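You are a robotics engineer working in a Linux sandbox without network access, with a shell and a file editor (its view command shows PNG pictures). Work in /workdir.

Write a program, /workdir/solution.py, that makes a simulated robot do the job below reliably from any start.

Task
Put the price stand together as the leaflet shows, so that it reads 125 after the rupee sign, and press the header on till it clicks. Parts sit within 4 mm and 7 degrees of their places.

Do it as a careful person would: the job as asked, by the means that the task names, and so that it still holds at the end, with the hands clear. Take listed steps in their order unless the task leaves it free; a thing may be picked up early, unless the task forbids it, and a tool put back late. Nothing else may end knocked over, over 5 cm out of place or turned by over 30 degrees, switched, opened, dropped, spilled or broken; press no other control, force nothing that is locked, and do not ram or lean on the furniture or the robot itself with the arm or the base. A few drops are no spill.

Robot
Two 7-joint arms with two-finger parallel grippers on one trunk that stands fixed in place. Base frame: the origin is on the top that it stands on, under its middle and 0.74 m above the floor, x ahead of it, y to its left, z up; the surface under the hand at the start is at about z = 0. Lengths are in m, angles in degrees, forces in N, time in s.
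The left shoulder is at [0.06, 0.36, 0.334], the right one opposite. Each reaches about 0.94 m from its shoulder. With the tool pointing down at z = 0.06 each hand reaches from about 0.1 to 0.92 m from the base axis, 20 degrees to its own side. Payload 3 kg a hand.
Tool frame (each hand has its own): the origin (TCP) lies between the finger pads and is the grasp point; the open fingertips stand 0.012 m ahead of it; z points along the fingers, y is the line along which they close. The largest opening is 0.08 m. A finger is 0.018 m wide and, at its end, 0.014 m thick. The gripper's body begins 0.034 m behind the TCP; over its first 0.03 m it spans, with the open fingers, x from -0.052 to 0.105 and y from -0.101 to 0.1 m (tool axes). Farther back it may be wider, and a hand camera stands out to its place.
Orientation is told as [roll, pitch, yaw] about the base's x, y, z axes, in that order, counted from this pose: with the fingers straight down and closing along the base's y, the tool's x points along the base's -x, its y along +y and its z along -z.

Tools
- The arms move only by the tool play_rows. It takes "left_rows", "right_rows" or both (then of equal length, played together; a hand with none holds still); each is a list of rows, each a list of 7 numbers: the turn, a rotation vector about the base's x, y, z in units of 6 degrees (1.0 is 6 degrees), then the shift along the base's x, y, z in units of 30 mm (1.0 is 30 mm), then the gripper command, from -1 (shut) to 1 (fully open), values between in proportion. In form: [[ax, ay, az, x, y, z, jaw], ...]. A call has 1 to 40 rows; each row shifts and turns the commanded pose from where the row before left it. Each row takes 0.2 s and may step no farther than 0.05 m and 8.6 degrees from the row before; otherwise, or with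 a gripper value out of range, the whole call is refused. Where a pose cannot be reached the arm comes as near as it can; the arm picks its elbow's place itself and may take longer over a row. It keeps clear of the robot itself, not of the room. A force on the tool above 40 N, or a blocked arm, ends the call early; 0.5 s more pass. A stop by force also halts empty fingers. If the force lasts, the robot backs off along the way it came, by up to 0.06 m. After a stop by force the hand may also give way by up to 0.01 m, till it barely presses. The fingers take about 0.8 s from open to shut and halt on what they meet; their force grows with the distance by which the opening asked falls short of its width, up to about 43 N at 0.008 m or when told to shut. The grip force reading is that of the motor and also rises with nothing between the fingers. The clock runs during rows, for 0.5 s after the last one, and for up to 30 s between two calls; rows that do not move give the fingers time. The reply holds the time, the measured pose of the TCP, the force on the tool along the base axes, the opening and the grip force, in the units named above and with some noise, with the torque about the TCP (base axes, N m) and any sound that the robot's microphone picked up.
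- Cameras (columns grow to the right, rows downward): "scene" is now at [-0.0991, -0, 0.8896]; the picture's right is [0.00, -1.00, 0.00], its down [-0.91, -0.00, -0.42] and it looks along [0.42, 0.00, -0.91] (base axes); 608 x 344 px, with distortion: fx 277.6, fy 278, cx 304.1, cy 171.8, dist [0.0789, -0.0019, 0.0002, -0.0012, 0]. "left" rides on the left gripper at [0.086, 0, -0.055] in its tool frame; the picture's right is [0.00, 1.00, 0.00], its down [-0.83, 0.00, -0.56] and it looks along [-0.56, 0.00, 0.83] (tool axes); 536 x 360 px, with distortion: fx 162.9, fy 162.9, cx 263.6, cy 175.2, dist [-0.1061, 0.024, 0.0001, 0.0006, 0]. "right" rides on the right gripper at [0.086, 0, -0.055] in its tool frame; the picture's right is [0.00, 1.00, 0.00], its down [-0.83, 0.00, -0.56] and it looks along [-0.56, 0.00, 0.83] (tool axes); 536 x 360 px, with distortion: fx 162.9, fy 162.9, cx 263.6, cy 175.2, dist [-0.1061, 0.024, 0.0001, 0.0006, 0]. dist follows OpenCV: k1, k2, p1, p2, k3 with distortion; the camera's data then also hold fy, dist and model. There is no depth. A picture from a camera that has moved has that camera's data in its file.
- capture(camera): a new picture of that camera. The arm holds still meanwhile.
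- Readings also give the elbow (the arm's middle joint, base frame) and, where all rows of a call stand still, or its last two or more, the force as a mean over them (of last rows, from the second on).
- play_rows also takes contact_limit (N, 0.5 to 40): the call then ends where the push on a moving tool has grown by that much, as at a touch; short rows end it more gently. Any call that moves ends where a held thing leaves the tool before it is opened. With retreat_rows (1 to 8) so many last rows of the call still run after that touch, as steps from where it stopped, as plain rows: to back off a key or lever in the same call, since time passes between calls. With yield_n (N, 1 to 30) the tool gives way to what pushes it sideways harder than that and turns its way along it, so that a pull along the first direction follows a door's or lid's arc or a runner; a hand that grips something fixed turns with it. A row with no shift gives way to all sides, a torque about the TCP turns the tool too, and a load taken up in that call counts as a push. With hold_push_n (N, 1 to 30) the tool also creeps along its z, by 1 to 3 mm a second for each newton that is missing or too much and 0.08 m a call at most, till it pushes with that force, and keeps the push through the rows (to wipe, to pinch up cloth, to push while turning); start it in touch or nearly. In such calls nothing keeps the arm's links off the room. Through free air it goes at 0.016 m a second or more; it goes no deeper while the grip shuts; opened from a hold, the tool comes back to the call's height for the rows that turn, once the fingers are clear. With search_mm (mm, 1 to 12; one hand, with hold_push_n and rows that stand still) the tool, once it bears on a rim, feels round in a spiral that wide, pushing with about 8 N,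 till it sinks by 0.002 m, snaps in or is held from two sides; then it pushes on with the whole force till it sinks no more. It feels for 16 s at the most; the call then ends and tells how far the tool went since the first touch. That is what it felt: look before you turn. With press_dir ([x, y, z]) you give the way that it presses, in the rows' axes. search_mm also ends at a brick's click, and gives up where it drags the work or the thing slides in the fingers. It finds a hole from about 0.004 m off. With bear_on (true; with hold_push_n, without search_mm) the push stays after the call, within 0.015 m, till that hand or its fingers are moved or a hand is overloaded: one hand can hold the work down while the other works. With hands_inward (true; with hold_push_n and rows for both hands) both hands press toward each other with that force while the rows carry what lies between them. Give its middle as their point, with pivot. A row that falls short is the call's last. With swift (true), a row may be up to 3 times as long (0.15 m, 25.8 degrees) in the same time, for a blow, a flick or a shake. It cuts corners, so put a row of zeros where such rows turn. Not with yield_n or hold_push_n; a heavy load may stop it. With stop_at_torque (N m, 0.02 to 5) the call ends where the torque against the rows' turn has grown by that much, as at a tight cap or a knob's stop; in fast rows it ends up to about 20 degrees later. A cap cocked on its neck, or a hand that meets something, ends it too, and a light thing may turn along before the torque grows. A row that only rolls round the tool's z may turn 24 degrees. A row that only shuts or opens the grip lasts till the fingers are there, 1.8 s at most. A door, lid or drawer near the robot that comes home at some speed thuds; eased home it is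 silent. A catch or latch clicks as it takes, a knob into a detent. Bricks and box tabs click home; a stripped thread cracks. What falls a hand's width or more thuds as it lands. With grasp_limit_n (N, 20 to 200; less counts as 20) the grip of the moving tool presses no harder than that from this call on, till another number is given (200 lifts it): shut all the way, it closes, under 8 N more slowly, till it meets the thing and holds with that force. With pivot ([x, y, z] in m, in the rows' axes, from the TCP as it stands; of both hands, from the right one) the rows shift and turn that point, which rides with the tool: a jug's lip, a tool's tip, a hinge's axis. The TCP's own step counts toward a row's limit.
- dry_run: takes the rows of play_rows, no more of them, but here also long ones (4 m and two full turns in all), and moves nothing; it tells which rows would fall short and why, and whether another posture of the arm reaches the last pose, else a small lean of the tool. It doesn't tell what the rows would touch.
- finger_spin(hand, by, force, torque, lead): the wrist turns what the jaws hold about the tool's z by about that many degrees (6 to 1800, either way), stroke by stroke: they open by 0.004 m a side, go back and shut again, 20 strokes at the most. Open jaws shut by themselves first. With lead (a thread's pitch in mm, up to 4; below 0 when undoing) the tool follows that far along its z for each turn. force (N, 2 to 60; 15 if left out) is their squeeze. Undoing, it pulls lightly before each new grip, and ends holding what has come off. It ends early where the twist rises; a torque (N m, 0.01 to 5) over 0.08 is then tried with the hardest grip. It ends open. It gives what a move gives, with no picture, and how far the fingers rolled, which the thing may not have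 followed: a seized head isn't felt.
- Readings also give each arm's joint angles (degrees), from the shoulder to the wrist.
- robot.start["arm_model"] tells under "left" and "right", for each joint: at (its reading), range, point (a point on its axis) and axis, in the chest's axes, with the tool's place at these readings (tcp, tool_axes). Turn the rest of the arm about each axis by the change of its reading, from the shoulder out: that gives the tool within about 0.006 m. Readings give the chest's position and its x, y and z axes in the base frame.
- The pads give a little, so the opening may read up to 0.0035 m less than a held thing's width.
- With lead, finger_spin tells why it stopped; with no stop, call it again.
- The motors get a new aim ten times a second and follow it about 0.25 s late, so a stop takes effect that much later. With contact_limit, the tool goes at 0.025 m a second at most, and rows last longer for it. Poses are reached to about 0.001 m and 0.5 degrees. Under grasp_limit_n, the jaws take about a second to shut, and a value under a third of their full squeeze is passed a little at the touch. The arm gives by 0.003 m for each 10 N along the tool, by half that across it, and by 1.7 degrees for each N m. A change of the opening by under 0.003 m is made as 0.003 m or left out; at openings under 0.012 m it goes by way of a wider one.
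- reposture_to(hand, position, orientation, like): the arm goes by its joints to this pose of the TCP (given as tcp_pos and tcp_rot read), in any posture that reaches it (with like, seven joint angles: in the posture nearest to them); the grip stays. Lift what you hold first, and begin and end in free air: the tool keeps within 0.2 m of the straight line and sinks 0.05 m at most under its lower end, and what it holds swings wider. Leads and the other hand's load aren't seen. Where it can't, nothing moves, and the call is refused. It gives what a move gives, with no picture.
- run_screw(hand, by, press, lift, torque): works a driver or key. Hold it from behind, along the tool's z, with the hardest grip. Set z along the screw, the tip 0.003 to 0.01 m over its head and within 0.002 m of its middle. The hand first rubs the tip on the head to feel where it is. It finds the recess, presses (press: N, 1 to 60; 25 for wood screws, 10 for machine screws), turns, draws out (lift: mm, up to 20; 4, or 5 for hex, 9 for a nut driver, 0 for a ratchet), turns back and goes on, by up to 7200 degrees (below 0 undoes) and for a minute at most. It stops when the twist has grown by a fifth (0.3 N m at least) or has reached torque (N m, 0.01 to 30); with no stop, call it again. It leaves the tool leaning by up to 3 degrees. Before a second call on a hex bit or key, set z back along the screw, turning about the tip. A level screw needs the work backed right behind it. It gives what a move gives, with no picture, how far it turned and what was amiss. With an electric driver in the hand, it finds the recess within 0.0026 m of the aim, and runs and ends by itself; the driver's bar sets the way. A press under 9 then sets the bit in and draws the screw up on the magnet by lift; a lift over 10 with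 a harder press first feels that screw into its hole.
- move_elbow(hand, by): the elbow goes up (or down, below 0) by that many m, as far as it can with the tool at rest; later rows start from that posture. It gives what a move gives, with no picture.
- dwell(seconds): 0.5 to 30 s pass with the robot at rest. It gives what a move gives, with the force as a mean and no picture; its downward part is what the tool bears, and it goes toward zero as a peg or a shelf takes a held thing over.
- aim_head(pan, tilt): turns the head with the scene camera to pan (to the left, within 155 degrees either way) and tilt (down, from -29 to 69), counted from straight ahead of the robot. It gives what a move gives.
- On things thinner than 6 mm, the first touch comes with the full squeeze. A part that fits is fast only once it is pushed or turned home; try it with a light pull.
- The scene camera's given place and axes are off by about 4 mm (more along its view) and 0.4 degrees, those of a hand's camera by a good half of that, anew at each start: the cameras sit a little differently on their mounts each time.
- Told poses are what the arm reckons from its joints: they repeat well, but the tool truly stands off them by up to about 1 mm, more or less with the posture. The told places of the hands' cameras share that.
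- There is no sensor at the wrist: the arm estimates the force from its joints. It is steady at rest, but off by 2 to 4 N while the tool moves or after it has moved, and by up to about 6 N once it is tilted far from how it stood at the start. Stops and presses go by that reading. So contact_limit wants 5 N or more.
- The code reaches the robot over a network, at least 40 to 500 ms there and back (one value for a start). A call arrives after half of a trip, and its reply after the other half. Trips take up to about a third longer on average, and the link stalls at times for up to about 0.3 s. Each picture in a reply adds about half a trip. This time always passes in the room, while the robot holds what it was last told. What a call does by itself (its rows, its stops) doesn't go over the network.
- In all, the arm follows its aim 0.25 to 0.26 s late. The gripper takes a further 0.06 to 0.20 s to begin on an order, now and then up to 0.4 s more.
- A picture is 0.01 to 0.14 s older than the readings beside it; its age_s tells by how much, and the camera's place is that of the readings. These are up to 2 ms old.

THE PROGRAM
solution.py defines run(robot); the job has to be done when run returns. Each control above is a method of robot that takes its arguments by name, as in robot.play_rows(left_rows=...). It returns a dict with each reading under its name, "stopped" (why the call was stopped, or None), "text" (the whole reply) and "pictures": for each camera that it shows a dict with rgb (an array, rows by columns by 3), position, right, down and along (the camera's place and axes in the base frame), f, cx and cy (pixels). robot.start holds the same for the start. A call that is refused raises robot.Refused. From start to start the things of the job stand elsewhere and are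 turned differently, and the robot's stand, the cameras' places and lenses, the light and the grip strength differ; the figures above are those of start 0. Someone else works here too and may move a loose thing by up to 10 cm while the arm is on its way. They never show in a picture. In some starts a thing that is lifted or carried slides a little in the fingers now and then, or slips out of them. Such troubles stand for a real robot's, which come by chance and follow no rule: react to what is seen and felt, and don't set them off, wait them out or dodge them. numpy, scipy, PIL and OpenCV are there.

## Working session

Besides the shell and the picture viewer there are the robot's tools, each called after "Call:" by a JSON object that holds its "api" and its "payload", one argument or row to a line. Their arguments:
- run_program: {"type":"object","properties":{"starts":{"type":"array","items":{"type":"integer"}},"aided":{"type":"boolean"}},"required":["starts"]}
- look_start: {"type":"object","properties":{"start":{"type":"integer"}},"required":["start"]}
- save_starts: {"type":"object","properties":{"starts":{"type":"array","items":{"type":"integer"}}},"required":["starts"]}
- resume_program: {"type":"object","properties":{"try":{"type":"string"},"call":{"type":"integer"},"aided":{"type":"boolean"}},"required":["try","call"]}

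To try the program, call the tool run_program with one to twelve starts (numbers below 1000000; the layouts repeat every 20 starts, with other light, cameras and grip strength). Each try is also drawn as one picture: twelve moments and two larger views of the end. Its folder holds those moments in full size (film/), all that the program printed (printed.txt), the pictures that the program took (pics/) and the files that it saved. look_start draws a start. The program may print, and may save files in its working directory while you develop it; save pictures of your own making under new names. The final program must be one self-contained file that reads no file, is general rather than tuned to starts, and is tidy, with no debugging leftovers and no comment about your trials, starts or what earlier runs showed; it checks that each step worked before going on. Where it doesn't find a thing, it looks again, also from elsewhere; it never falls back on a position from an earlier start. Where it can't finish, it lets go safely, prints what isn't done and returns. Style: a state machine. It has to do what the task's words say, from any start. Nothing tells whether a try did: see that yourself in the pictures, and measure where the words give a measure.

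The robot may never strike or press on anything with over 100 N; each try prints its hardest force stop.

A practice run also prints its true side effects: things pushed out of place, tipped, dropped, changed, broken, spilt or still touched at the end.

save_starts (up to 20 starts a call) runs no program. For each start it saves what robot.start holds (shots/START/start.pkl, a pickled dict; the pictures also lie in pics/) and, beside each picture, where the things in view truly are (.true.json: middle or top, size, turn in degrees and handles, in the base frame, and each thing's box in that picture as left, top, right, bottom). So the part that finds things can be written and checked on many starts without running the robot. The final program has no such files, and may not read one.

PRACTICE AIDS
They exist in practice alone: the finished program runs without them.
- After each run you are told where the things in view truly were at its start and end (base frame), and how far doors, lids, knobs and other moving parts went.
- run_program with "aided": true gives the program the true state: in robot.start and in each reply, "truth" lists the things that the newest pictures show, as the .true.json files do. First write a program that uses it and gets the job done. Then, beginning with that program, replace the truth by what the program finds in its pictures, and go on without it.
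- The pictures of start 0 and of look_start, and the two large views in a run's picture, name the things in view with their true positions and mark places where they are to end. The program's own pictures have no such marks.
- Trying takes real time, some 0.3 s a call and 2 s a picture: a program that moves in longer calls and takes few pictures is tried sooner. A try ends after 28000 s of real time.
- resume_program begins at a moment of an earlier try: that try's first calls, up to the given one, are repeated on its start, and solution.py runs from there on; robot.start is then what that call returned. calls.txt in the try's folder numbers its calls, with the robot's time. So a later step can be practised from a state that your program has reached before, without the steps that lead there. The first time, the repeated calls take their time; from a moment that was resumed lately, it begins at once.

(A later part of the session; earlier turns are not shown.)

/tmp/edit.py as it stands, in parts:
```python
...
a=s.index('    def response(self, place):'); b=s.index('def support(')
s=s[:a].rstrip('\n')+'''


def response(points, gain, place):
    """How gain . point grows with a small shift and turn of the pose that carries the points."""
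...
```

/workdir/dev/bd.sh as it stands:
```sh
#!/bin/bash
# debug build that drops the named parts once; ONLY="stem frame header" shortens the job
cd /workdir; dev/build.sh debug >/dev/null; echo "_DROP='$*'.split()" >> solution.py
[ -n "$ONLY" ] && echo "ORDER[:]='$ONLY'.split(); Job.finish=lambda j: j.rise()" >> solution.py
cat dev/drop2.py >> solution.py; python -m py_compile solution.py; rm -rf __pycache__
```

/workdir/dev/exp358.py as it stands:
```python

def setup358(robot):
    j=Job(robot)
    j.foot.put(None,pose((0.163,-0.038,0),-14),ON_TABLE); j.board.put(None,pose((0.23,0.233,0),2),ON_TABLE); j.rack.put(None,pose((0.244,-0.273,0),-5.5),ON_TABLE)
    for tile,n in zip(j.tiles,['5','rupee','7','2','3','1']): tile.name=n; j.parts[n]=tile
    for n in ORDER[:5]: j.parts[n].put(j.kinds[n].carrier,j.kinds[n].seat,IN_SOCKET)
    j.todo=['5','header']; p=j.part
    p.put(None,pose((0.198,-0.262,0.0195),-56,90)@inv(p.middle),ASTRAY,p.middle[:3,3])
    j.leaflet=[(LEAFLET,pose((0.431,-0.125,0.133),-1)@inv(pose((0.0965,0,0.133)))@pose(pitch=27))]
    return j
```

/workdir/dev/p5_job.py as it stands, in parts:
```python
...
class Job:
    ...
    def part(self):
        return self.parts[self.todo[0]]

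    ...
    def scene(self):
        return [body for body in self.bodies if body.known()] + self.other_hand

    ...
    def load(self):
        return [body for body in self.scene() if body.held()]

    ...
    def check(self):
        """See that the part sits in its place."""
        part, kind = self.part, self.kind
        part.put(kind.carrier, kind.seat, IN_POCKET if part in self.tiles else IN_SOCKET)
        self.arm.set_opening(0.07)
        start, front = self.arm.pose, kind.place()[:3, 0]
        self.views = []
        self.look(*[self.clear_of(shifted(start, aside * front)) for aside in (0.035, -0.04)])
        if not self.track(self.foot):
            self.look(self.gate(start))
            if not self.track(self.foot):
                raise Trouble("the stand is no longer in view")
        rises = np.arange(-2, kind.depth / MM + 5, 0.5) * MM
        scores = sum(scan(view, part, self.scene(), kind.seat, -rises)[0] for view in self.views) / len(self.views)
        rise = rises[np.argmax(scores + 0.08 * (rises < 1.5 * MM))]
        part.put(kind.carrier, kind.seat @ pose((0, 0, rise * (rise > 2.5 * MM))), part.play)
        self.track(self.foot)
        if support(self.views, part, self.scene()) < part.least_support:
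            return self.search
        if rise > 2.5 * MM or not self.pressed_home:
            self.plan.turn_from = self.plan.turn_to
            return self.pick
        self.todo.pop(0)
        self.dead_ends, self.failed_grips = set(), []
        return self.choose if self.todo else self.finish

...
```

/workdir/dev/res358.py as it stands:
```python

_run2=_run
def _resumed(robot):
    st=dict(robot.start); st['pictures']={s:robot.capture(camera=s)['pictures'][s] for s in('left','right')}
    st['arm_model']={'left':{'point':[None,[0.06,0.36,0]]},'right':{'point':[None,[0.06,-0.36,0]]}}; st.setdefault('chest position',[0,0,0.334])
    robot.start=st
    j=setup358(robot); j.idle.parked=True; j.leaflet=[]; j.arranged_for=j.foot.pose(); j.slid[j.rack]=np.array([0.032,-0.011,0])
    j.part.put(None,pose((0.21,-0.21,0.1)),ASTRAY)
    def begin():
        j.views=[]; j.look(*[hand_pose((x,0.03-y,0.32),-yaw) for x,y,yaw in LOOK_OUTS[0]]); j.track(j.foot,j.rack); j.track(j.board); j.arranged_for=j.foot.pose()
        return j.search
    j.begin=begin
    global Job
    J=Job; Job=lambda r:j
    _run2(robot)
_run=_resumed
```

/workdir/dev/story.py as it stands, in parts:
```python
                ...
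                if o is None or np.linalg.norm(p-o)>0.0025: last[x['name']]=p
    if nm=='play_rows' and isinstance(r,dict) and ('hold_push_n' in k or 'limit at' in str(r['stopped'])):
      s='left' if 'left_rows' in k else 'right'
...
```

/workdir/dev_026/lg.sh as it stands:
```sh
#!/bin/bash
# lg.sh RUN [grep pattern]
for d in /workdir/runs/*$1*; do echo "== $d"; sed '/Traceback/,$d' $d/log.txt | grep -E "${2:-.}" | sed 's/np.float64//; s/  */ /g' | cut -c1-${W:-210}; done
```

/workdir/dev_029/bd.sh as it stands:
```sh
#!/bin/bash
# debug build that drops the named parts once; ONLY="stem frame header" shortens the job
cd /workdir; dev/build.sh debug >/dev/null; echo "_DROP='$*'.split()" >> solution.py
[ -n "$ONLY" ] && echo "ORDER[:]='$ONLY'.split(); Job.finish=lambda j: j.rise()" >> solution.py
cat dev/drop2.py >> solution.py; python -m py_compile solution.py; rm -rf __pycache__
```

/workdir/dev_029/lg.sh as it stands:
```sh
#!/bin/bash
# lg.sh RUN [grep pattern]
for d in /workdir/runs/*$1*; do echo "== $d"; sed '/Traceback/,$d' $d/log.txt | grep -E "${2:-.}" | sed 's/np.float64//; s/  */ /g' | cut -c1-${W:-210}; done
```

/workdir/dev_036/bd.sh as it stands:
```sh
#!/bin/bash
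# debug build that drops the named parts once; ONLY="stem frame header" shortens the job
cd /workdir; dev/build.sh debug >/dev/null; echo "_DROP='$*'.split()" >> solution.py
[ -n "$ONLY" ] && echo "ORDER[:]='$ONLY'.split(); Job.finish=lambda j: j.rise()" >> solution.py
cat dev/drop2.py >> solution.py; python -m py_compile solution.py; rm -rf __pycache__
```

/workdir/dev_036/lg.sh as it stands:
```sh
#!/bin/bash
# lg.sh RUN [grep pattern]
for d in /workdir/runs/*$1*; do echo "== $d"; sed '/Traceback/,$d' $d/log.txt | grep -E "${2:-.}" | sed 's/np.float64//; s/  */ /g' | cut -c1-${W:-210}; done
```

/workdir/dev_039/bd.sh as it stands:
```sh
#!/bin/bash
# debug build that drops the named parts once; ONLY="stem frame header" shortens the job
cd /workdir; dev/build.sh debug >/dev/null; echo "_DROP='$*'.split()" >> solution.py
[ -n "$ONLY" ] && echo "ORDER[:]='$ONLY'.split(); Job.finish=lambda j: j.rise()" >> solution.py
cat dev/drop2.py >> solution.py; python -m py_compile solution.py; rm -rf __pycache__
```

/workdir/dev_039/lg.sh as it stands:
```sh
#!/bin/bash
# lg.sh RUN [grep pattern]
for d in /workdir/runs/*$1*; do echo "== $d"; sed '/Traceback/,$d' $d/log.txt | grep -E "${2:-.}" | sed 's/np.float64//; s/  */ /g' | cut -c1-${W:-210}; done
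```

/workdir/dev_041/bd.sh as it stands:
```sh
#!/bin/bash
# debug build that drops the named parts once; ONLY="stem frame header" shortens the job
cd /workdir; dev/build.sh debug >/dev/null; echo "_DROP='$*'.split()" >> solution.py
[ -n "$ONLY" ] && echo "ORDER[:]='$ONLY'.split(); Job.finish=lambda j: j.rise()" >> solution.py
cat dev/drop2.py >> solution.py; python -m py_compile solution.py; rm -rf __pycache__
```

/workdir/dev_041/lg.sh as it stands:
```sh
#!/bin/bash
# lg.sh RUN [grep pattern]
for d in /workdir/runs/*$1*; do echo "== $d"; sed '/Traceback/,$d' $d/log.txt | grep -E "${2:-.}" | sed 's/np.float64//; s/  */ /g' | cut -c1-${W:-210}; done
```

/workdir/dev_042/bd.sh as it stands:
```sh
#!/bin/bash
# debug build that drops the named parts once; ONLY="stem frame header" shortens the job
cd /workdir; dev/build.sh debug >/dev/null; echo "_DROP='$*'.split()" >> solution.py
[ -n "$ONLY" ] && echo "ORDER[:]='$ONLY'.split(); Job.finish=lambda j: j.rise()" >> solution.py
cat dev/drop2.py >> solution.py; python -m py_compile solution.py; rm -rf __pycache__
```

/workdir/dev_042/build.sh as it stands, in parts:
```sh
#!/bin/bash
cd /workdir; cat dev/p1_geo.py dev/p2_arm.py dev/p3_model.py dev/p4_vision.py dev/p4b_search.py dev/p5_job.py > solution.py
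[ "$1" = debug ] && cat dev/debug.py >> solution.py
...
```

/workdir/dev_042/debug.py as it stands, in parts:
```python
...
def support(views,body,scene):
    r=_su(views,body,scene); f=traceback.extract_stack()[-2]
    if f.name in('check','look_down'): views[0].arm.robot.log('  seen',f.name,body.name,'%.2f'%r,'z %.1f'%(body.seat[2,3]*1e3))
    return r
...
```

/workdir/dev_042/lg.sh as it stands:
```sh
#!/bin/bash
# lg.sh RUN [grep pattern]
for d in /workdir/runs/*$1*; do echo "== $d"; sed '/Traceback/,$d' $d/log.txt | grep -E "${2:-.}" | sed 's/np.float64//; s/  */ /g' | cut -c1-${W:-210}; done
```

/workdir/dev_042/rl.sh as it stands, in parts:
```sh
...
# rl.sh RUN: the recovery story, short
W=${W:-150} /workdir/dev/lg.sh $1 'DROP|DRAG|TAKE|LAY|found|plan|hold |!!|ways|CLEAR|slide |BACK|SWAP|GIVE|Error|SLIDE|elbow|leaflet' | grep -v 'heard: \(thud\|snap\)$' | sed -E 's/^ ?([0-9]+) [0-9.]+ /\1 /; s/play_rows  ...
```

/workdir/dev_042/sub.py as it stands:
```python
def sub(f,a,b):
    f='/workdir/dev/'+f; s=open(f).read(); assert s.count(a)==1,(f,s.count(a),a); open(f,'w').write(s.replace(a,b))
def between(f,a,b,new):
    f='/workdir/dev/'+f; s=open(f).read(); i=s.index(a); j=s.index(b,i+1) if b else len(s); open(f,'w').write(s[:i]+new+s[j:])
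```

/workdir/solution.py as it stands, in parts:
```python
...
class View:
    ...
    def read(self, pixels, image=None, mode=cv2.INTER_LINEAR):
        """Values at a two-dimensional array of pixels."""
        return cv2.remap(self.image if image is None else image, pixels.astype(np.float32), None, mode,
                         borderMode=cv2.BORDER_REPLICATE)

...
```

```bash
cd /workdir && grep -h "seen check" runs/0[234]*/log.txt | awk '{n=$5; if(n~/^(rupee|1|2|5)$/) n="tile"; print n,$6}' | sort -k1,1 -k2,2n | awk '{c[$1]++; if(c[$1]<=8) s[$1]=s[$1]" "$2} END{for(k in c) print k,c[k],s[k]}'; sed -n '/^344 /,/^350 /p' runs/046_start358/log.txt | cut -c1-260 | head -14; python - <<'EOF'
import pickle,glob,os,cv2,numpy as np
d=pickle.load(open('/workdir/runs/046_start358/rec.pkl','rb')); c=d['calls']
pics=sorted(glob.glob('/workdir/runs/046_start358/pics/*.png'),key=lambda n:int(os.path.basename(n).split('_')[0]))
sums={int(cv2.imread(p).sum()):p for p in pics[-140:]}
ims=[]
for i in range(343,349):
    if c[i][0]=='capture':
        p=list(c[i][2]['pictures'].values())[0]; ims.append(cv2.resize(cv2.imread(sums[p['rgb']])[20:290,110:430],None,fx=2,fy=2,interpolation=cv2.INTER_CUBIC))
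    elif 'right_tcp_pos' in c[i][2]: print(i+1,c[i][2]['right_tcp_pos'],c[i][2]['right_tcp_rot'])
cv2.imwrite('/tmp/a.png',np.hstack(ims))
EOF
sed -n '/^def support/,/^def scan/p' dev/p4_vision.py | head -70
```

```text
frame 72  0.85 0.89 0.90 0.92 0.92 0.92 0.93 0.93
tile 187  0.40 0.63 0.67 0.70 0.70 0.72 0.72 0.72
header 65  0.93 0.94 0.94 0.94 0.94 0.94 0.94 0.94
stem 78  0.62 0.69 0.71 0.71 0.73 0.74 0.75 0.75
344 1185.0 CHECK ['5'] r  h=40.4 F=[-0.4  1.2 -2.3] w=21.1 
348 1188.9   track True 2 foot s0.93  T[-0.1 -0.5 -0.1]/-0.6/t0 ; 5 s0.40 [ 0.1  0.  -0.2 -0.1  0.   0.3] T[-0.6 -0.5 -0.1]/-0.3/t0 ; frame s0.82 [ 0.  -0.  -0.2 -0.3 -0.   0.3] T[-0.5 -0.3 -0.3]/-0.5/t0
348 1188.9   track True 2 foot s0.93  T[-0.1 -0.5 -0. ]/-0.6/t0 ; 5 s0.40 [ 0.   0.3 -0.1 -0.1  0.   0.4] T[-0.7 -0.3 -0.1]/-0.2/t0 ; frame s0.81 [-0.  -0.  -0.2 -0.2  0.   0.2] T[-0.5 -0.3 -0.1]/-0.5/t0
348 1188.9   seen check 5 0.40 z 28.0
348 1188.9 SEARCH ['5'] r  
349 1192.2    !! move_elbow {'hand': 'right', 'by': 0.3}  right hand out of reach, approached as far as the arm can: row 1
349 1192.2   elbow r [-0.11 -0.44  0.6 ] [ 0.03 -0.49  0.63]
350 1192.2 SWAP_ARMS ['5'] r  
344 [0.1454, -0.1063, 0.2144] [0.1, 17.6, 75.7]
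345 [0.1797, -0.1147, 0.214] [0.2, 17.7, 75.7]
347 [0.1057, -0.0969, 0.3048] [0.0, 17.5, 75.7]
349 [0.1068, -0.0965, 0.3049] [0.2, 17.7, 75.7]
def support(views, body, scene):
    """The share of a body's outline that lies on an edge in the pictures; the newest one must agree."""
    found = []
    for view in views:
        outline = Outline(view, body, scene, 1.5)
        miss, contrast = outline.measure(1.5)
        found.append(((np.abs(miss) < 0.8) & (contrast > 0.04))[outline.bold])
    return min(np.concatenate(found + [np.zeros(5)]).mean(), np.append(found[-1], np.ones(8)).mean() + 0.15)


def scan(view, body, scene, start, drops, rolls=(0.0,)):
```

View /tmp/a.png

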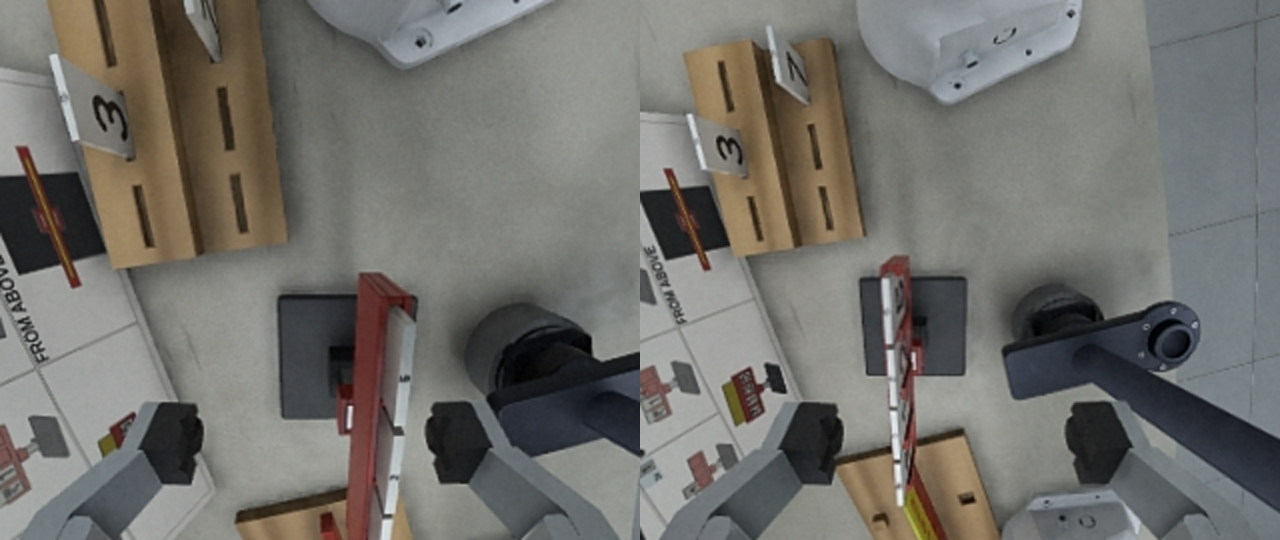

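```bash
cd /workdir && cat > /tmp/e6.py <<'EOF'
exec(open('/workdir/dev/sub.py').read())
f='p5_job.py'
sub(f,'''        if support(self.views, part, self.scene()) < part.least_support:
            return self.search
''','''        single = [[view] for view in self.views if self.pressed_home]       # if it was felt home, one view will do
        if all(support(views, part, self.scene()) < part.least_support for views in [self.views] + single):
            return self.search
''')
EOF
python /tmp/e6.py; sed -i "s/if f.name in('check','look_down')/if f.name in('check','look_down') or traceback.extract_stack()[-3].name=='check'/" dev/debug.py; dev/build.sh debug; cat dev/exp358.py dev/res358.py >> solution.py
```

```text
2007 solution.py
```

Call:
{"api": "resume_program", "payload": {
  "try": "043_start358",
  "call": 327,
  "aided": true
}}

```text
start 358: the program ran to its end; ended at 1412 s after 455 calls; force stops 0; side effects: none; picture: runs/047_start358/film.png
truly, at the start (base frame, m): price stand foot middle [0.163, -0.038, 0.023], turned 76.0 degrees; square stem middle [0.162, 0.231, 0.049], turned -88.0 degrees; price frame middle [0.295, 0.236, 0.057], turned -88.0 degrees; rupee sign tile middle [0.177, -0.258, 0.043], turned -95.0 degrees; figure one tile middle [0.241, -0.328, 0.065], turned -95.0 degrees; figure two tile middle [0.252, -0.201, 0.065], turned -95.0 degrees; figure five tile middle [0.183, -0.195, 0.043], turned -95.0 degrees; offer header middle [0.22, 0.233, 0.053], turned -88.0 degrees; price stand leaflet middle [0.431, -0.125, 0.133], turned -91.0 degrees; figure three tile middle [0.247, -0.265, 0.065], turned -95.0 degrees; tile holder middle [0.212, -0.262, 0.02], turned -95.0 degrees; figure seven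 tile middle [0.171, -0.322, 0.043], turned -95.0 degrees
truly, at the end (base frame, m): price stand foot middle [0.163, -0.038, 0.023], turned 76.0 degrees; square stem middle [0.163, -0.038, 0.057], turned -104.0 degrees; price frame middle [0.163, -0.038, 0.118], turned -104.0 degrees; rupee sign tile middle [0.181, 0.032, 0.142], turned -104.0 degrees; figure one tile middle [0.169, -0.015, 0.142], turned -104.0 degrees; figure two tile middle [0.157, -0.062, 0.142], turned -104.0 degrees; figure five tile middle [0.145, -0.109, 0.142], turned -104.0 degrees; offer header middle [0.163, -0.038, 0.192], turned -104.0 degrees; rakhi packet middle [-0.085, -0.725, 0.009], turned -87.0 degrees
The header has clicked
Done: the stand reads rupee 1 2 5
```

```bash
cd /workdir && rm -rf dev_047 && cp -r dev dev_047 && dev/bd.sh tile
```

```text
(no output)
```

Call:
{"api": "run_program", "payload": {
  "starts": [402,415,418,419,411,413,438,435],
  "aided": true
}}

```text
start 402: the program ran to its end; ended at 978 s after 714 calls; force stops 0; side effects: none; picture: runs/048_start402/film.png
truly, at the start (base frame, m): price stand foot middle [0.226, 0.0, 0.023], turned 168.0 degrees; square stem middle [0.164, 0.261, 0.049], turned -93.0 degrees; price frame middle [0.296, 0.255, 0.057], turned -93.0 degrees; rupee sign tile middle [0.178, -0.209, 0.043], turned -91.0 degrees; figure one tile middle [0.248, -0.273, 0.065], turned -91.0 degrees; figure two tile middle [0.249, -0.145, 0.065], turned -91.0 degrees; figure five tile middle [0.179, -0.145, 0.043], turned -91.0 degrees; offer header middle [0.222, 0.258, 0.053], turned -93.0 degrees; price stand leaflet middle [0.473, -0.008, 0.133], turned -94.0 degrees; figure three tile middle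 [0.248, -0.209, 0.065], turned -91.0 degrees; parts holder middle [0.232, 0.258, 0.017], turned -93.0 degrees
truly, at the end (base frame, m): price stand foot middle [0.267, 0.023, 0.023], turned 168.0 degrees; square stem middle [0.266, 0.023, 0.057], turned -102.0 degrees; price frame middle [0.267, 0.023, 0.118], turned -101.0 degrees; rupee sign tile middle [0.281, 0.094, 0.142], turned -101.0 degrees; figure one tile middle [0.272, 0.047, 0.142], turned -101.0 degrees; figure two tile middle [0.262, -0.001, 0.142], turned -101.0 degrees; figure five tile middle [0.253, -0.049, 0.142], turned -101.0 degrees; offer header middle [0.267, 0.023, 0.192], turned -101.0 degrees; rakhi packet middle [-0.085, -0.675, 0.009], turned -87.0 degrees
Slipped out of the fingers: 1
The arm was stopped: stopped (left hand): the arm was blocked; the commanded pose is now the measured one
The arm was stopped: stopped (left hand): the arm was blocked; the commanded pose is now the measured one
The header has clicked
Done: the stand reads rupee 1 2 5

start 415: the program ran to its end; ended at 634 s after 471 calls; force stops 0; side effects: none; picture: runs/048_start415/film.png
truly, at the start (base frame, m): price stand foot middle [0.198, 0.027, 0.023], turned -49.0 degrees; square stem middle [0.159, 0.281, 0.049], turned -96.0 degrees; price frame middle [0.291, 0.267, 0.057], turned -96.0 degrees; rupee sign tile middle [0.182, -0.207, 0.043], turned -88.0 degrees; figure one tile middle [0.254, -0.269, 0.065], turned -88.0 degrees; figure two tile middle [0.25, -0.141, 0.065], turned -88.0 degrees; figure five tile middle [0.18, -0.143, 0.043], turned -88.0 degrees; offer header middle [0.216, 0.274, 0.053], turned -96.0 degrees; price stand leaflet middle [0.485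, 0.057, 0.133], turned -97.0 degrees; parts holder middle [0.226, 0.273, 0.017], turned -96.0 degrees; figure three tile middle [0.252, -0.205, 0.065], turned -88.0 degrees
truly, at the end (base frame, m): price stand foot middle [0.198, 0.027, 0.023], turned -49.0 degrees; square stem middle [0.198, 0.027, 0.057], turned -139.0 degrees; price frame middle [0.198, 0.027, 0.118], turned -139.0 degrees; rupee sign tile middle [0.253, 0.074, 0.142], turned -139.0 degrees; figure one tile middle [0.217, 0.043, 0.142], turned -139.0 degrees; figure two tile middle [0.18, 0.01, 0.142], turned -139.0 degrees; figure five tile middle [0.144, -0.021, 0.142], turned -139.0 degrees; offer header middle [0.198, 0.027, 0.192], turned -139.0 degrees; rakhi packet middle [-0.085, -0.675, 0.009], turned -87.0 degrees
Slipped out of the fingers: 1
The header has clicked
Done: the stand reads rupee 1 2 5

start 418: the program ran to its end; ended at 701 s after 517 calls; force stops 0; side effects: none; picture: runs/048_start418/film.png
truly, at the start (base frame, m): price stand foot middle [0.163, -0.038, 0.023], turned 76.0 degrees; square stem middle [0.162, 0.231, 0.049], turned -88.0 degrees; price frame middle [0.295, 0.236, 0.057], turned -88.0 degrees; rupee sign tile middle [0.177, -0.258, 0.043], turned -95.0 degrees; figure one tile middle [0.241, -0.328, 0.065], turned -95.0 degrees; figure two tile middle [0.252, -0.201, 0.065], turned -95.0 degrees; figure five tile middle [0.183, -0.195, 0.043], turned -95.0 degrees; offer header middle [0.22, 0.233, 0.053], turned -88.0 degrees; price stand leaflet middle [0.431, -0.125, 0.133], turned -91.0 degrees; parts holder middle [0.23, 0.234, 0.017], turned -88.0 degrees; figure three tile middle [0.247, -0.265, 0.065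], turned -95.0 degrees; tile holder middle [0.212, -0.262, 0.02], turned -95.0 degrees
truly, at the end (base frame, m): price stand foot middle [0.163, -0.038, 0.023], turned 76.0 degrees; square stem middle [0.163, -0.038, 0.057], turned -104.0 degrees; price frame middle [0.163, -0.038, 0.118], turned -104.0 degrees; rupee sign tile middle [0.123, -0.241, 0.003], turned -121.0 degrees; figure one tile middle [0.265, -0.32, 0.065], turned -97.0 degrees; figure two tile middle [0.281, -0.194, 0.065], turned -96.0 degrees; figure five tile middle [0.211, -0.186, 0.043], turned -97.0 degrees; offer header middle [0.22, 0.233, 0.053], turned -88.0 degrees; parts holder middle [0.23, 0.234, 0.017], turned -88.0 degrees; price stand leaflet middle [0.431, -0.125, 0.133], turned -91.0 degrees
Slipped out of the fingers: rupee
Not done: rupee, 1, 2, 5, header (making room by the fallen part did not succeed)

start 419: the program ran to its end; ended at 856 s after 580 calls; force stops 0; side effects: none; picture: runs/048_start419/film.png
truly, at the start (base frame, m): price stand foot middle [0.215, 0.057, 0.023], turned 80.0 degrees; square stem middle [0.208, 0.264, 0.049], turned -85.0 degrees; price frame middle [0.34, 0.275, 0.057], turned -85.0 degrees; rupee sign tile middle [0.234, -0.213, 0.043], turned -91.0 degrees; figure one tile middle [0.303, -0.279, 0.065], turned -91.0 degrees; figure two tile middle [0.305, -0.151, 0.065], turned -91.0 degrees; figure five tile middle [0.235, -0.149, 0.043], turned -91.0 degrees; offer header middle [0.266, 0.269, 0.053], turned -85.0 degrees; price stand leaflet middle [0.514, 0.102, 0.133], turned -85.0 degrees; figure three tile middle [0.304, -0.215, 0.065], turned -91.0 degrees; parts holder middle [0.275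, 0.27, 0.017], turned -85.0 degrees; tile holder middle [0.269, -0.214, 0.02], turned -91.0 degrees; figure seven tile middle [0.233, -0.277, 0.043], turned -91.0 degrees
truly, at the end (base frame, m): price stand foot middle [0.202, -0.004, 0.023], turned 80.0 degrees; square stem middle [0.202, -0.004, 0.057], turned -100.0 degrees; price frame middle [0.202, -0.004, 0.118], turned -100.0 degrees; rupee sign tile middle [0.215, 0.067, 0.142], turned -100.0 degrees; figure one tile middle [0.206, 0.02, 0.142], turned -100.0 degrees; figure two tile middle [0.198, -0.028, 0.142], turned -100.0 degrees; figure five tile middle [0.19, -0.075, 0.142], turned -100.0 degrees; offer header middle [0.202, -0.004, 0.192], turned -100.0 degrees; rakhi packet middle [-0.035, -0.675, 0.009], turned -87.0 degrees
Slipped out of the fingers: frame
Slipped out of the fingers: 1
The header has clicked
Done: the stand reads rupee 1 2 5

start 411: the program ran to its end; ended at 654 s after 398 calls; force stops 0; side effects: none; picture: runs/048_start411/film.png
truly, at the start (base frame, m): price stand foot middle [0.246, 0.025, 0.023], turned -51.0 degrees; square stem middle [0.21, 0.252, 0.049], turned -75.0 degrees; price frame middle [0.338, 0.286, 0.057], turned -75.0 degrees; rupee sign tile middle [0.218, -0.207, 0.043], turned -101.0 degrees; figure one tile middle [0.274, -0.284, 0.065], turned -101.0 degrees; figure two tile middle [0.299, -0.158, 0.065], turned -101.0 degrees; figure five tile middle [0.231, -0.145, 0.043], turned -101.0 degrees; offer header middle [0.266, 0.267, 0.053], turned -75.0 degrees; price stand leaflet middle [0.536, 0.003, 0.133], turned -93.0 degrees; figure three tile middle [0.287, -0.221, 0.065], turned -101.0 degrees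; tile holder middle [0.252, -0.214, 0.02], turned -101.0 degrees; figure seven tile middle [0.205, -0.27, 0.043], turned -101.0 degrees; parts holder middle [0.275, 0.269, 0.017], turned -75.0 degrees
truly, at the end (base frame, m): price stand foot middle [0.246, 0.025, 0.023], turned -51.0 degrees; square stem middle [0.246, 0.025, 0.057], turned -51.0 degrees; price frame middle [0.247, 0.025, 0.118], turned -141.0 degrees; figure five tile middle [-0.073, -0.165, 0.003], turned -171.0 degrees; offer header middle [0.266, 0.267, 0.053], turned -75.0 degrees; figure seven tile middle [0.206, -0.27, 0.043], turned -101.0 degrees; tile holder middle [0.252, -0.214, 0.02], turned -101.0 degrees; figure three tile middle [0.287, -0.221, 0.065], turned -101.0 degrees; rakhi packet middle [-0.035, -0.675, 0.009], turned -87.0 degrees
Slipped out of the fingers: 5
Not done: 5, header (it found no way there; nothing moved)

start 413: the program ran to its end; ended at 586 s after 451 calls; force stops 0; side effects: none; picture: runs/048_start413/film.png
truly, at the start (base frame, m): price stand foot middle [0.327, -0.042, 0.023], turned -137.0 degrees; square stem middle [0.266, 0.216, 0.049], turned -100.0 degrees; price frame middle [0.397, 0.193, 0.057], turned -100.0 degrees; rupee sign tile middle [0.275, -0.259, 0.043], turned -94.0 degrees; figure one tile middle [0.34, -0.328, 0.065], turned -94.0 degrees; figure two tile middle [0.349, -0.2, 0.065], turned -94.0 degrees; figure five tile middle [0.279, -0.195, 0.043], turned -94.0 degrees; offer header middle [0.323, 0.206, 0.053], turned -100.0 degrees; price stand leaflet middle [0.587, 0.043, 0.133], turned -95.0 degrees; figure three tile middle [0.344, -0.264, 0.065], turned -94.0 degrees; figure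 seven tile middle [0.27, -0.323, 0.043], turned -94.0 degrees; tile holder middle [0.309, -0.262, 0.02], turned -94.0 degrees; parts holder middle [0.333, 0.204, 0.017], turned -100.0 degrees
truly, at the end (base frame, m): price stand foot middle [0.302, -0.028, 0.023], turned -137.0 degrees; square stem middle [0.302, -0.028, 0.057], turned -137.0 degrees; price frame middle [0.302, -0.028, 0.118], turned -137.0 degrees; rupee sign tile middle [0.355, 0.021, 0.142], turned -137.0 degrees; figure one tile middle [0.32, -0.012, 0.142], turned -137.0 degrees; figure two tile middle [0.285, -0.044, 0.142], turned -137.0 degrees; figure five tile middle [0.249, -0.077, 0.142], turned -137.0 degrees; offer header middle [0.302, -0.028, 0.192], turned -137.0 degrees; rakhi packet middle [0.015, -0.725, 0.009], turned -87.0 degrees
Slipped out of the fingers: 2
The header has clicked
Done: the stand reads rupee 1 2 5

start 438: the program ran to its end; ended at 1357 s after 1169 calls; force stops 2, the hardest at 40 N; side effects: none; picture: runs/048_start438/film.png
truly, at the start (base frame, m): price stand foot middle [0.163, -0.038, 0.023], turned 76.0 degrees; square stem middle [0.162, 0.231, 0.049], turned -88.0 degrees; price frame middle [0.295, 0.236, 0.057], turned -88.0 degrees; rupee sign tile middle [0.177, -0.258, 0.043], turned -95.0 degrees; figure one tile middle [0.241, -0.328, 0.065], turned -95.0 degrees; figure two tile middle [0.252, -0.201, 0.065], turned -95.0 degrees; figure five tile middle [0.183, -0.195, 0.043], turned -95.0 degrees; offer header middle [0.22, 0.233, 0.053], turned -88.0 degrees; price stand leaflet middle [0.431, -0.125, 0.133], turned -91.0 degrees; parts holder middle [0.23, 0.234, 0.017], turned -88.0 degrees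; figure three tile middle [0.247, -0.265, 0.065], turned -95.0 degrees; tile holder middle [0.212, -0.262, 0.02], turned -95.0 degrees; figure seven tile middle [0.171, -0.322, 0.043], turned -95.0 degrees
truly, at the end (base frame, m): price stand foot middle [0.167, -0.036, 0.023], turned 75.0 degrees; square stem middle [0.166, -0.036, 0.057], turned -105.0 degrees; price frame middle [0.166, -0.036, 0.118], turned -105.0 degrees; rupee sign tile middle [0.185, 0.034, 0.14], turned -106.0 degrees; figure one tile middle [0.172, -0.011, 0.142], turned -105.0 degrees; figure two tile middle [0.16, -0.058, 0.143], turned -105.0 degrees; figure five tile middle [-0.036, -0.18, 0.003], turned -88.0 degrees; offer header middle [0.22, 0.233, 0.053], turned -88.0 degrees; parts holder middle [0.23, 0.234, 0.017], turned -88.0 degrees; price stand leaflet middle [0.431, -0.125, 0.133], turned -91.0 degrees
Slipped out of the fingers: 5
Not done: 5, header (finding the part did not succeed)

start 435: the program ran to its end; ended at 1235 s after 763 calls; force stops 0; side effects: none; picture: runs/048_start435/film.png
truly, at the start (base frame, m): price stand foot middle [0.198, 0.027, 0.023], turned -49.0 degrees; square stem middle [0.159, 0.281, 0.049], turned -96.0 degrees; price frame middle [0.291, 0.267, 0.057], turned -96.0 degrees; rupee sign tile middle [0.182, -0.207, 0.043], turned -88.0 degrees; figure one tile middle [0.254, -0.269, 0.065], turned -88.0 degrees; figure two tile middle [0.25, -0.141, 0.065], turned -88.0 degrees; figure five tile middle [0.18, -0.143, 0.043], turned -88.0 degrees; offer header middle [0.216, 0.274, 0.053], turned -96.0 degrees; price stand leaflet middle [0.485, 0.057, 0.133], turned -97.0 degrees; figure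 three tile middle [0.252, -0.205, 0.065], turned -88.0 degrees; tile holder middle [0.217, -0.206, 0.02], turned -88.0 degrees; figure seven tile middle [0.184, -0.271, 0.043], turned -88.0 degrees; parts holder middle [0.226, 0.273, 0.017], turned -96.0 degrees
truly, at the end (base frame, m): price stand foot middle [0.198, 0.027, 0.023], turned -49.0 degrees; square stem middle [0.198, 0.027, 0.057], turned -139.0 degrees; price frame middle [0.198, 0.027, 0.118], turned -139.0 degrees; rupee sign tile middle [0.252, 0.074, 0.142], turned -139.0 degrees; figure one tile middle [0.216, 0.042, 0.142], turned -139.0 degrees; figure two tile middle [0.18, 0.011, 0.142], turned -139.0 degrees; figure five tile middle [0.144, -0.021, 0.142], turned -139.0 degrees; offer header middle [0.198, 0.027, 0.192], turned -139.0 degrees; rakhi packet middle [-0.085, -0.675, 0.009], turned -87.0 degrees
Slipped out of the fingers: rupee
Slipped out of the fingers: header
The header has clicked
Done: the stand reads rupee 1 2 5
```

```bash
cd /workdir && for s in 402 411 418 438; do W=170 dev/lg.sh 048_start$s 'DROP|TAKE|LAY|found|hold |!!|slide |BACK|GIVE|Error|REFUSED|elbow l|elbow r' | grep -v 'heard: \(thud\|snap\)$' | grep -v 'move_elbow.*out of reach' | sed -n '1p;/DROP/,$p' | sed -E 's/^ ?([0-9]+) [0-9.]+ /\1 /; s/play_rows //; s/[]['"'"']//g; s/ hand out of reach, approached as far as the arm can//; s/the arm would //' | head -36; done
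```

```text
== /workdir/runs/048_start402
244 DROP 1
265 found q0.91  208.8 -285.6 38.2 tilt 124 up0 truth (0.209, -0.285, 0.038, 125)
266 TAKE_UP 1 l 
269 !! {} left: row 3 (row 3: meet the other arm; short by 0.026 m and 0.0 degrees)
271 !! {} left: row 1 (row 1: meet the other arm; short by 0.028 m and 0.0 degrees)
274 !! {contact_limit: 8} left: row 1 (row 1: meet the other arm; short by 0.004 m and
280 hold False  19.8 -11.2 217.7 0.1 0.2 0.3 w55.6
299 found q0.90  208.4 -285.8 38.  tilt 124 up0 truth (0.209, -0.285, 0.038, 125)
303 TAKE_UP 1 l 
306 !! {} left: row 2 (row 2: meet the other arm; short by 0.004 m and 0.0 degrees)
308 !! {} left: row 1 (row 1: meet the other arm; short by 0.03 m and 0.0 degrees)
311 !! {contact_limit: 8} left: row 1 (row 1: meet the other arm; short by 0.005 m and
317 hold False  27.6 -9.8 221.3 0. 0.7 0.4 w55.6
392 !! {} left: row 7 (row 7: meet the other arm; short by 0.028 m and 0.0 degrees)
408 !! {} left: row 2 (row 2: meet the other arm; short by 0.033 m and 0.0 degrees)
408 found q0.00  205.9 -341.1 2.3 tilt 93 up0 truth (0.207, -0.333, 0.003, 90)
409 !! {} left: row 1 (row 1: meet the other arm; short by 0.024 m and 0.0 degrees)
425 found q0.72  207.5 -342.2 2.6 tilt 89 up0 truth (0.207, -0.333, 0.003, 90)
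465 found q0.96  296.1 -337.8 2.2 tilt 89 up0 truth (0.296, -0.337, 0.003, 90)
466 TAKE_UP 1 l 
476 hold True  0.2 0.3 -1.6 0.1 -0.1 -0.1 w43.0
483 TAKE_OVER 1 r 
503 hold True -0.1 0. 1.2 -0.2 -0.1 0.3 w4.6
507 elbow l 0.01 0.6 0.54 -0.05 0.44 0.63
510 !! reposture_to {hand: left, position: 0.18302725159724076, 0.6981893434829269, 0.38, orientation: 0, 0, 70, like: -70, -36.0, 0, 140, 0, 65, 0}
510 BACK_OFF 1 r h=241.2 F= 1.1 -1.1 -0.7 w=4.6 
511 !! {} hardest press of base, trunk or arm so far: 39 N
512 !! {} hardest press of base, trunk or arm so far: 39 N
514 !! {} hardest press of base, trunk or arm so far: 39 N
516 !! {} hardest press of base, trunk or arm so far: 39 N
518 !! {} hardest press of base, trunk or arm so far: 39 N
521 !! {} hardest press of base, trunk or arm so far: 39 N
523 !! {} hardest press of base, trunk or arm so far: 39 N
525 !! {} hardest press of base, trunk or arm so far: 39 N
527 !! {} hardest press of base, trunk or arm so far: 39 N
== /workdir/runs/048_start411
276 DROP 5
297 found q0.96 155.3 -87.4 0.9 tilt 89 up0 truth (0.155, -0.087, 0.003, 90)
328 found q0.96  96.7 -153.7 1.5 tilt 89 up0 truth (0.096, -0.154, 0.003, 90)
342 elbow l 0.21 0.26 0.61 0.13 0.28 0.64
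358 elbow l 0.32 0.3 0.52 0.13 0.28 0.64
358 found q0.95  12. -136.6 1.8 tilt 90 up0 truth (0.012, -0.137, 0.003, 90)
368 !! {} left: row 6 (row 6: meet the other arm; short by 0.012 m and 0.0 degrees)
376 !! {} left: row 4 (row 4: meet the other arm; short by 0.008 m and 0.0 degrees)
377 !! {} left: row 1 (row 1: meet the other arm; short by 0.024 m and 0.0 degrees)
378 elbow l 0.2 0.1 0.48 0.18 0.1 0.5 
391 !! {} left: row 1 (row 1: meet the other arm; short by 0.025 m and 0.0 degrees)
392 elbow l 0.18 0.1 0.5  0.18 0.1 0.5 
393 elbow l 0.18 0.1 0.5  0.18 0.1 0.5 
394 !! {} left: row 1 (row 1: meet the other arm; short by 0.034 m and 0.0 degrees)
395 !! {} left: row 1 (row 1: meet the robots body; short by 0.033 m and 2.0 degrees)
396 REFUSED reposture_to it found no way there; nothing moved
396 GIVE_UP 5 l 
397 !! {} left: row 1 (row 1: meet the other arm; short by 0.023 m and 0.0 degrees)
398 elbow l 0.18 0.11 0.5  0.18 0.11 0.5 
== /workdir/runs/048_start418
169 DROP rupee
190 found q0.89  131.7 -217.8 10.7 tilt 104 up0 truth (0.131, -0.217, 0.011, 105)
221 slide tile holder  21. -36. 0. False 22. 38. 0.
236 slide tile holder  -0. -60. 0. True  22. -22. 0.
270 found q0.35  351.9 -294.2 27.9 tilt 65 up0 truth (0.123, -0.242, 0.003, 90)
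288 found q0.92  124. -241.9 1.4 tilt 90 up0 truth (0.123, -0.242, 0.003, 90)
322 slide tile holder 14. 8. 0. False  22. -22. 0.
322 slide tile holder 15. 25. 0. False  22. -22. 0.
322 slide tile holder  8. 14. 0. False  22. -22. 0.
340 slide tile holder  0. 42. 0. True 21. 20. 0.
374 found q0.97  122.4 -242.6 1.6 tilt 90 up0 truth (0.123, -0.241, 0.003, 90)
419 slide tile holder 16. 0. 0. False 21. 20. 0.
419 slide tile holder  15. -25. 0. False 21. 20. 0.
419 slide tile holder 14. -8. 0. False 21. 20. 0.
434 slide tile holder  8. -14. 0. True 29. 7. 0.
468 found q0.97  122.5 -243. 1.4 tilt 90 up0 truth (0.123, -0.241, 0.003, 90)
517 GIVE_UP rupee r 
== /workdir/runs/048_start438
306 DROP 5
327 found q0.92  160.9 -180.8 13.6 tilt 107 up0 truth (0.164, -0.181, 0.014, 104)
364 slide tile holder  -0. -29. 0. False 36. 11. 0.
364 slide tile holder -15. -25. 0. False 36. 11. 0.
364 slide tile holder  -0. -16. 0. False 36. 11. 0.
364 slide tile holder  -8. -14. 0. False 36. 11. 0.
417 slide tile holder  -0. -29. 0. True  36. -17. 0.
436 found q0.95  155.5 -192.3 12.  tilt 107 up0 truth (0.158, -0.193, 0.012, 104)
471 found q0.93  125. -204.1 2.2 tilt 91 up0 truth (0.126, -0.205, 0.003, 90)
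516 elbow l 0.26 0.27 0.58 0.16 0.25 0.62
516 found q0.95  36.9 -189.4 2.3 tilt 89 up0 truth (0.038, -0.19, 0.003, 90)
722 !! {hold_push_n: 8, press_dir: 0, 0, -1, contact_limit: 20} STOP stopped in row 35 (left hand): the arm was blocked (hand on something outside
738 elbow l 0.36 0.28 0.43 0.14 0.28 0.64
738 found q0.94  -35.5 -178.5 1.3 tilt 90 up0 truth (-0.036, -0.18, 0.003, 90)
993 !! {contact_limit: 6} STOP stopped in row 14 (right hand): the force on the tool passed its limit at 40 N (the readings are from after the stop); t
994 !! {hold_push_n: 8, press_dir: 0, 0, -1, contact_limit: 20} STOP stopped in row 3 (right hand): the force on the tool passed its limit at 40 
997 elbow r  0.01 -0.57 0.58  0.14 -0.48 0.63
998 !! {} right: row 7 (row 7: meet the robots body; short by 0.031 m and 0.0 degrees)
999 !! {} right: row 1 (row 1: meet the robots body; short by 0.023 m and 6.0 degrees)
1169 GIVE_UP 5 r 
```

```bash
cd /workdir; ls; ls dev; wc -l dev/*.py; cat dev/build.sh; grep -n "def " dev/p5_job.py
```

```text
dev
dev_014
dev_015
dev_020
dev_023
dev_024
dev_026
dev_029
dev_036
dev_039
dev_041
dev_042
dev_047
pics
runs
shots
solution.py
start0
attempts.py
ba.py
base.py
bd.sh
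bias.py
build.sh
calls.py
collect.py
debug.py
dims.py
drop.py
drop2.py
elbow.py
exp358.py
kin.py
layouts.py
leaf.py
lg.sh
mont.py
moved.py
off.py
online.py
online.sh
p1_geo.py
p2_arm.py
p3_model.py
p4_vision.py
p4b_search.py
p5_job.py
pics.py
replay.py
res358.py
rib.py
rl.sh
showdry.py
slides.py
st.sh
story.py
stray.py
stray2.py
sub.py
survey_dry.py
vis0.py
zh.py
zoom.py
zz.py
    13 dev/attempts.py
   122 dev/ba.py
    78 dev/base.py
    28 dev/bias.py
    10 dev/calls.py
    23 dev/collect.py
   114 dev/debug.py
    72 dev/dims.py
    36 dev/drop.py
    13 dev/drop2.py
    12 dev/elbow.py
    10 dev/exp358.py
    33 dev/kin.py
    24 dev/layouts.py
    20 dev/leaf.py
    18 dev/mont.py
    17 dev/moved.py
    17 dev/off.py
    15 dev/online.py
    99 dev/p1_geo.py
   174 dev/p2_arm.py
   174 dev/p3_model.py
   313 dev/p4_vision.py
   147 dev/p4b_search.py
   986 dev/p5_job.py
    13 dev/pics.py
    39 dev/replay.py
    16 dev/res358.py
    26 dev/rib.py
    19 dev/showdry.py
    17 dev/slides.py
    16 dev/story.py
    47 dev/stray.py
    36 dev/stray2.py
     4 dev/sub.py
    16 dev/survey_dry.py
    82 dev/vis0.py
    12 dev/zh.py
    14 dev/zoom.py
    23 dev/zz.py
  2948 total
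#!/bin/bash
cd /workdir; cat dev/p1_geo.py dev/p2_arm.py dev/p3_model.py dev/p4_vision.py dev/p4b_search.py dev/p5_job.py > solution.py
[ "$1" = debug ] && cat dev/debug.py >> solution.py
python -m py_compile solution.py && rm -rf __pycache__; wc -l solution.py
19:def top_grips(height, offsets):
25:def side_grips(heights, tips):
32:def height_grips(height, offsets, tips):
42:    def __init__(self, thickness, grips, turns=(0,), carrier=None, seat=(0, 0, 0), depth=0.0, pushes=(), spare=0.02):
46:    def place(self):
62:    def __init__(self, grip, turn_from, turn_to, cost):
65:    def above(self, thing, height, aside=0.0):
73:    def __init__(self, robot):
106:    def part(self):
110:    def kind(self):
113:    def count(self, what, most):
121:    def scene(self):
124:    def family(self, root):
127:    def load(self):
130:    def tiles_read(self):
133:    def source(self):
137:    def astray(self):
140:    def travel(self):
143:    def over_seat(self, height, aside=0.0, across=0.0):
147:    def height_over_seat(self):
152:    def fixtures(self):
155:    def obstacles(self):
161:    def back_line(self):
165:    def room(self, tool, opening=None, skip=()):
173:    def open_above(self, tool, opening):
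178:    def base_room(self, tool):
184:    def fits(self, tool):
189:    def clear_of(self, tool):
195:    def off_shoulders(self, tool):
200:    def gate(self, tool):
204:    def rise(self):
210:    def home_in(self, goal, tip, within):
229:    def snap(self):
232:    def look(self, *places):
241:    def note_grip(self, astray):
249:    def follow_slide(self):
261:    def locate(self, root):
265:        def attempt(place, reaches=(6, 4, 2.5, 1.5)):
288:    def locate_held_out(self):
299:    def track(self, *roots):
309:    def still_there(self, root):
314:    def circle(self, at):
318:        def clear(tool):
334:    def face_view(self, tiles):
351:    def signs_on(self, tiles):
365:    def failed(self, arm, tool):
368:    def plans(self, arm, thing, kind, seating=True, most_strain=1.02):
392:    def hold_out(self, tool, in_hand, opening):
399:    def can_pass(self, giver, grip, opening):
405:    def least_cost(self, arm, thing, kind, **limits):
409:    def first_in_reach(self, thing, kind, shift=None):
430:    def outlook(self, names):
442:    def rated_shifts(self, root, names):
459:    def ways_out(self):
475:    def touches(self):
487:    def ways_to_drag(self):
489:        def free(tool):
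492:        def usable(tool):
504:    def look_down(self, thing, kind, plan):
518:    def take_hold(self, thing, kind, plan):
541:    def count_as_held(self):
549:    def let_go(self, kind):
554:    def shift_thing(self, root, shift):
576:    def push_down(self, stages, force):
584:    def draw_out(self):
591:    def begin(self):
597:    def swap_arms(self):
605:    def survey(self):
625:    def read_tiles(self):
640:    def arrange(self):
652:    def choose(self):
677:    def make_room(self):
694:    def pick(self):
707:    def carry(self):
717:    def align(self):
735:    def insert(self):
754:    def press(self):
758:        def home():
775:    def release(self):
779:    def check(self):
806:    def lost(self):
815:    def search(self):
849:    def drag(self):
870:    def clear_away(self):
881:    def take_up(self):
898:    def take_over(self):
918:    def lay_back(self):
931:    def back_off(self):
938:    def put_back(self):
954:    def give_up(self):
961:    def finish(self):
970:def run(robot):
```

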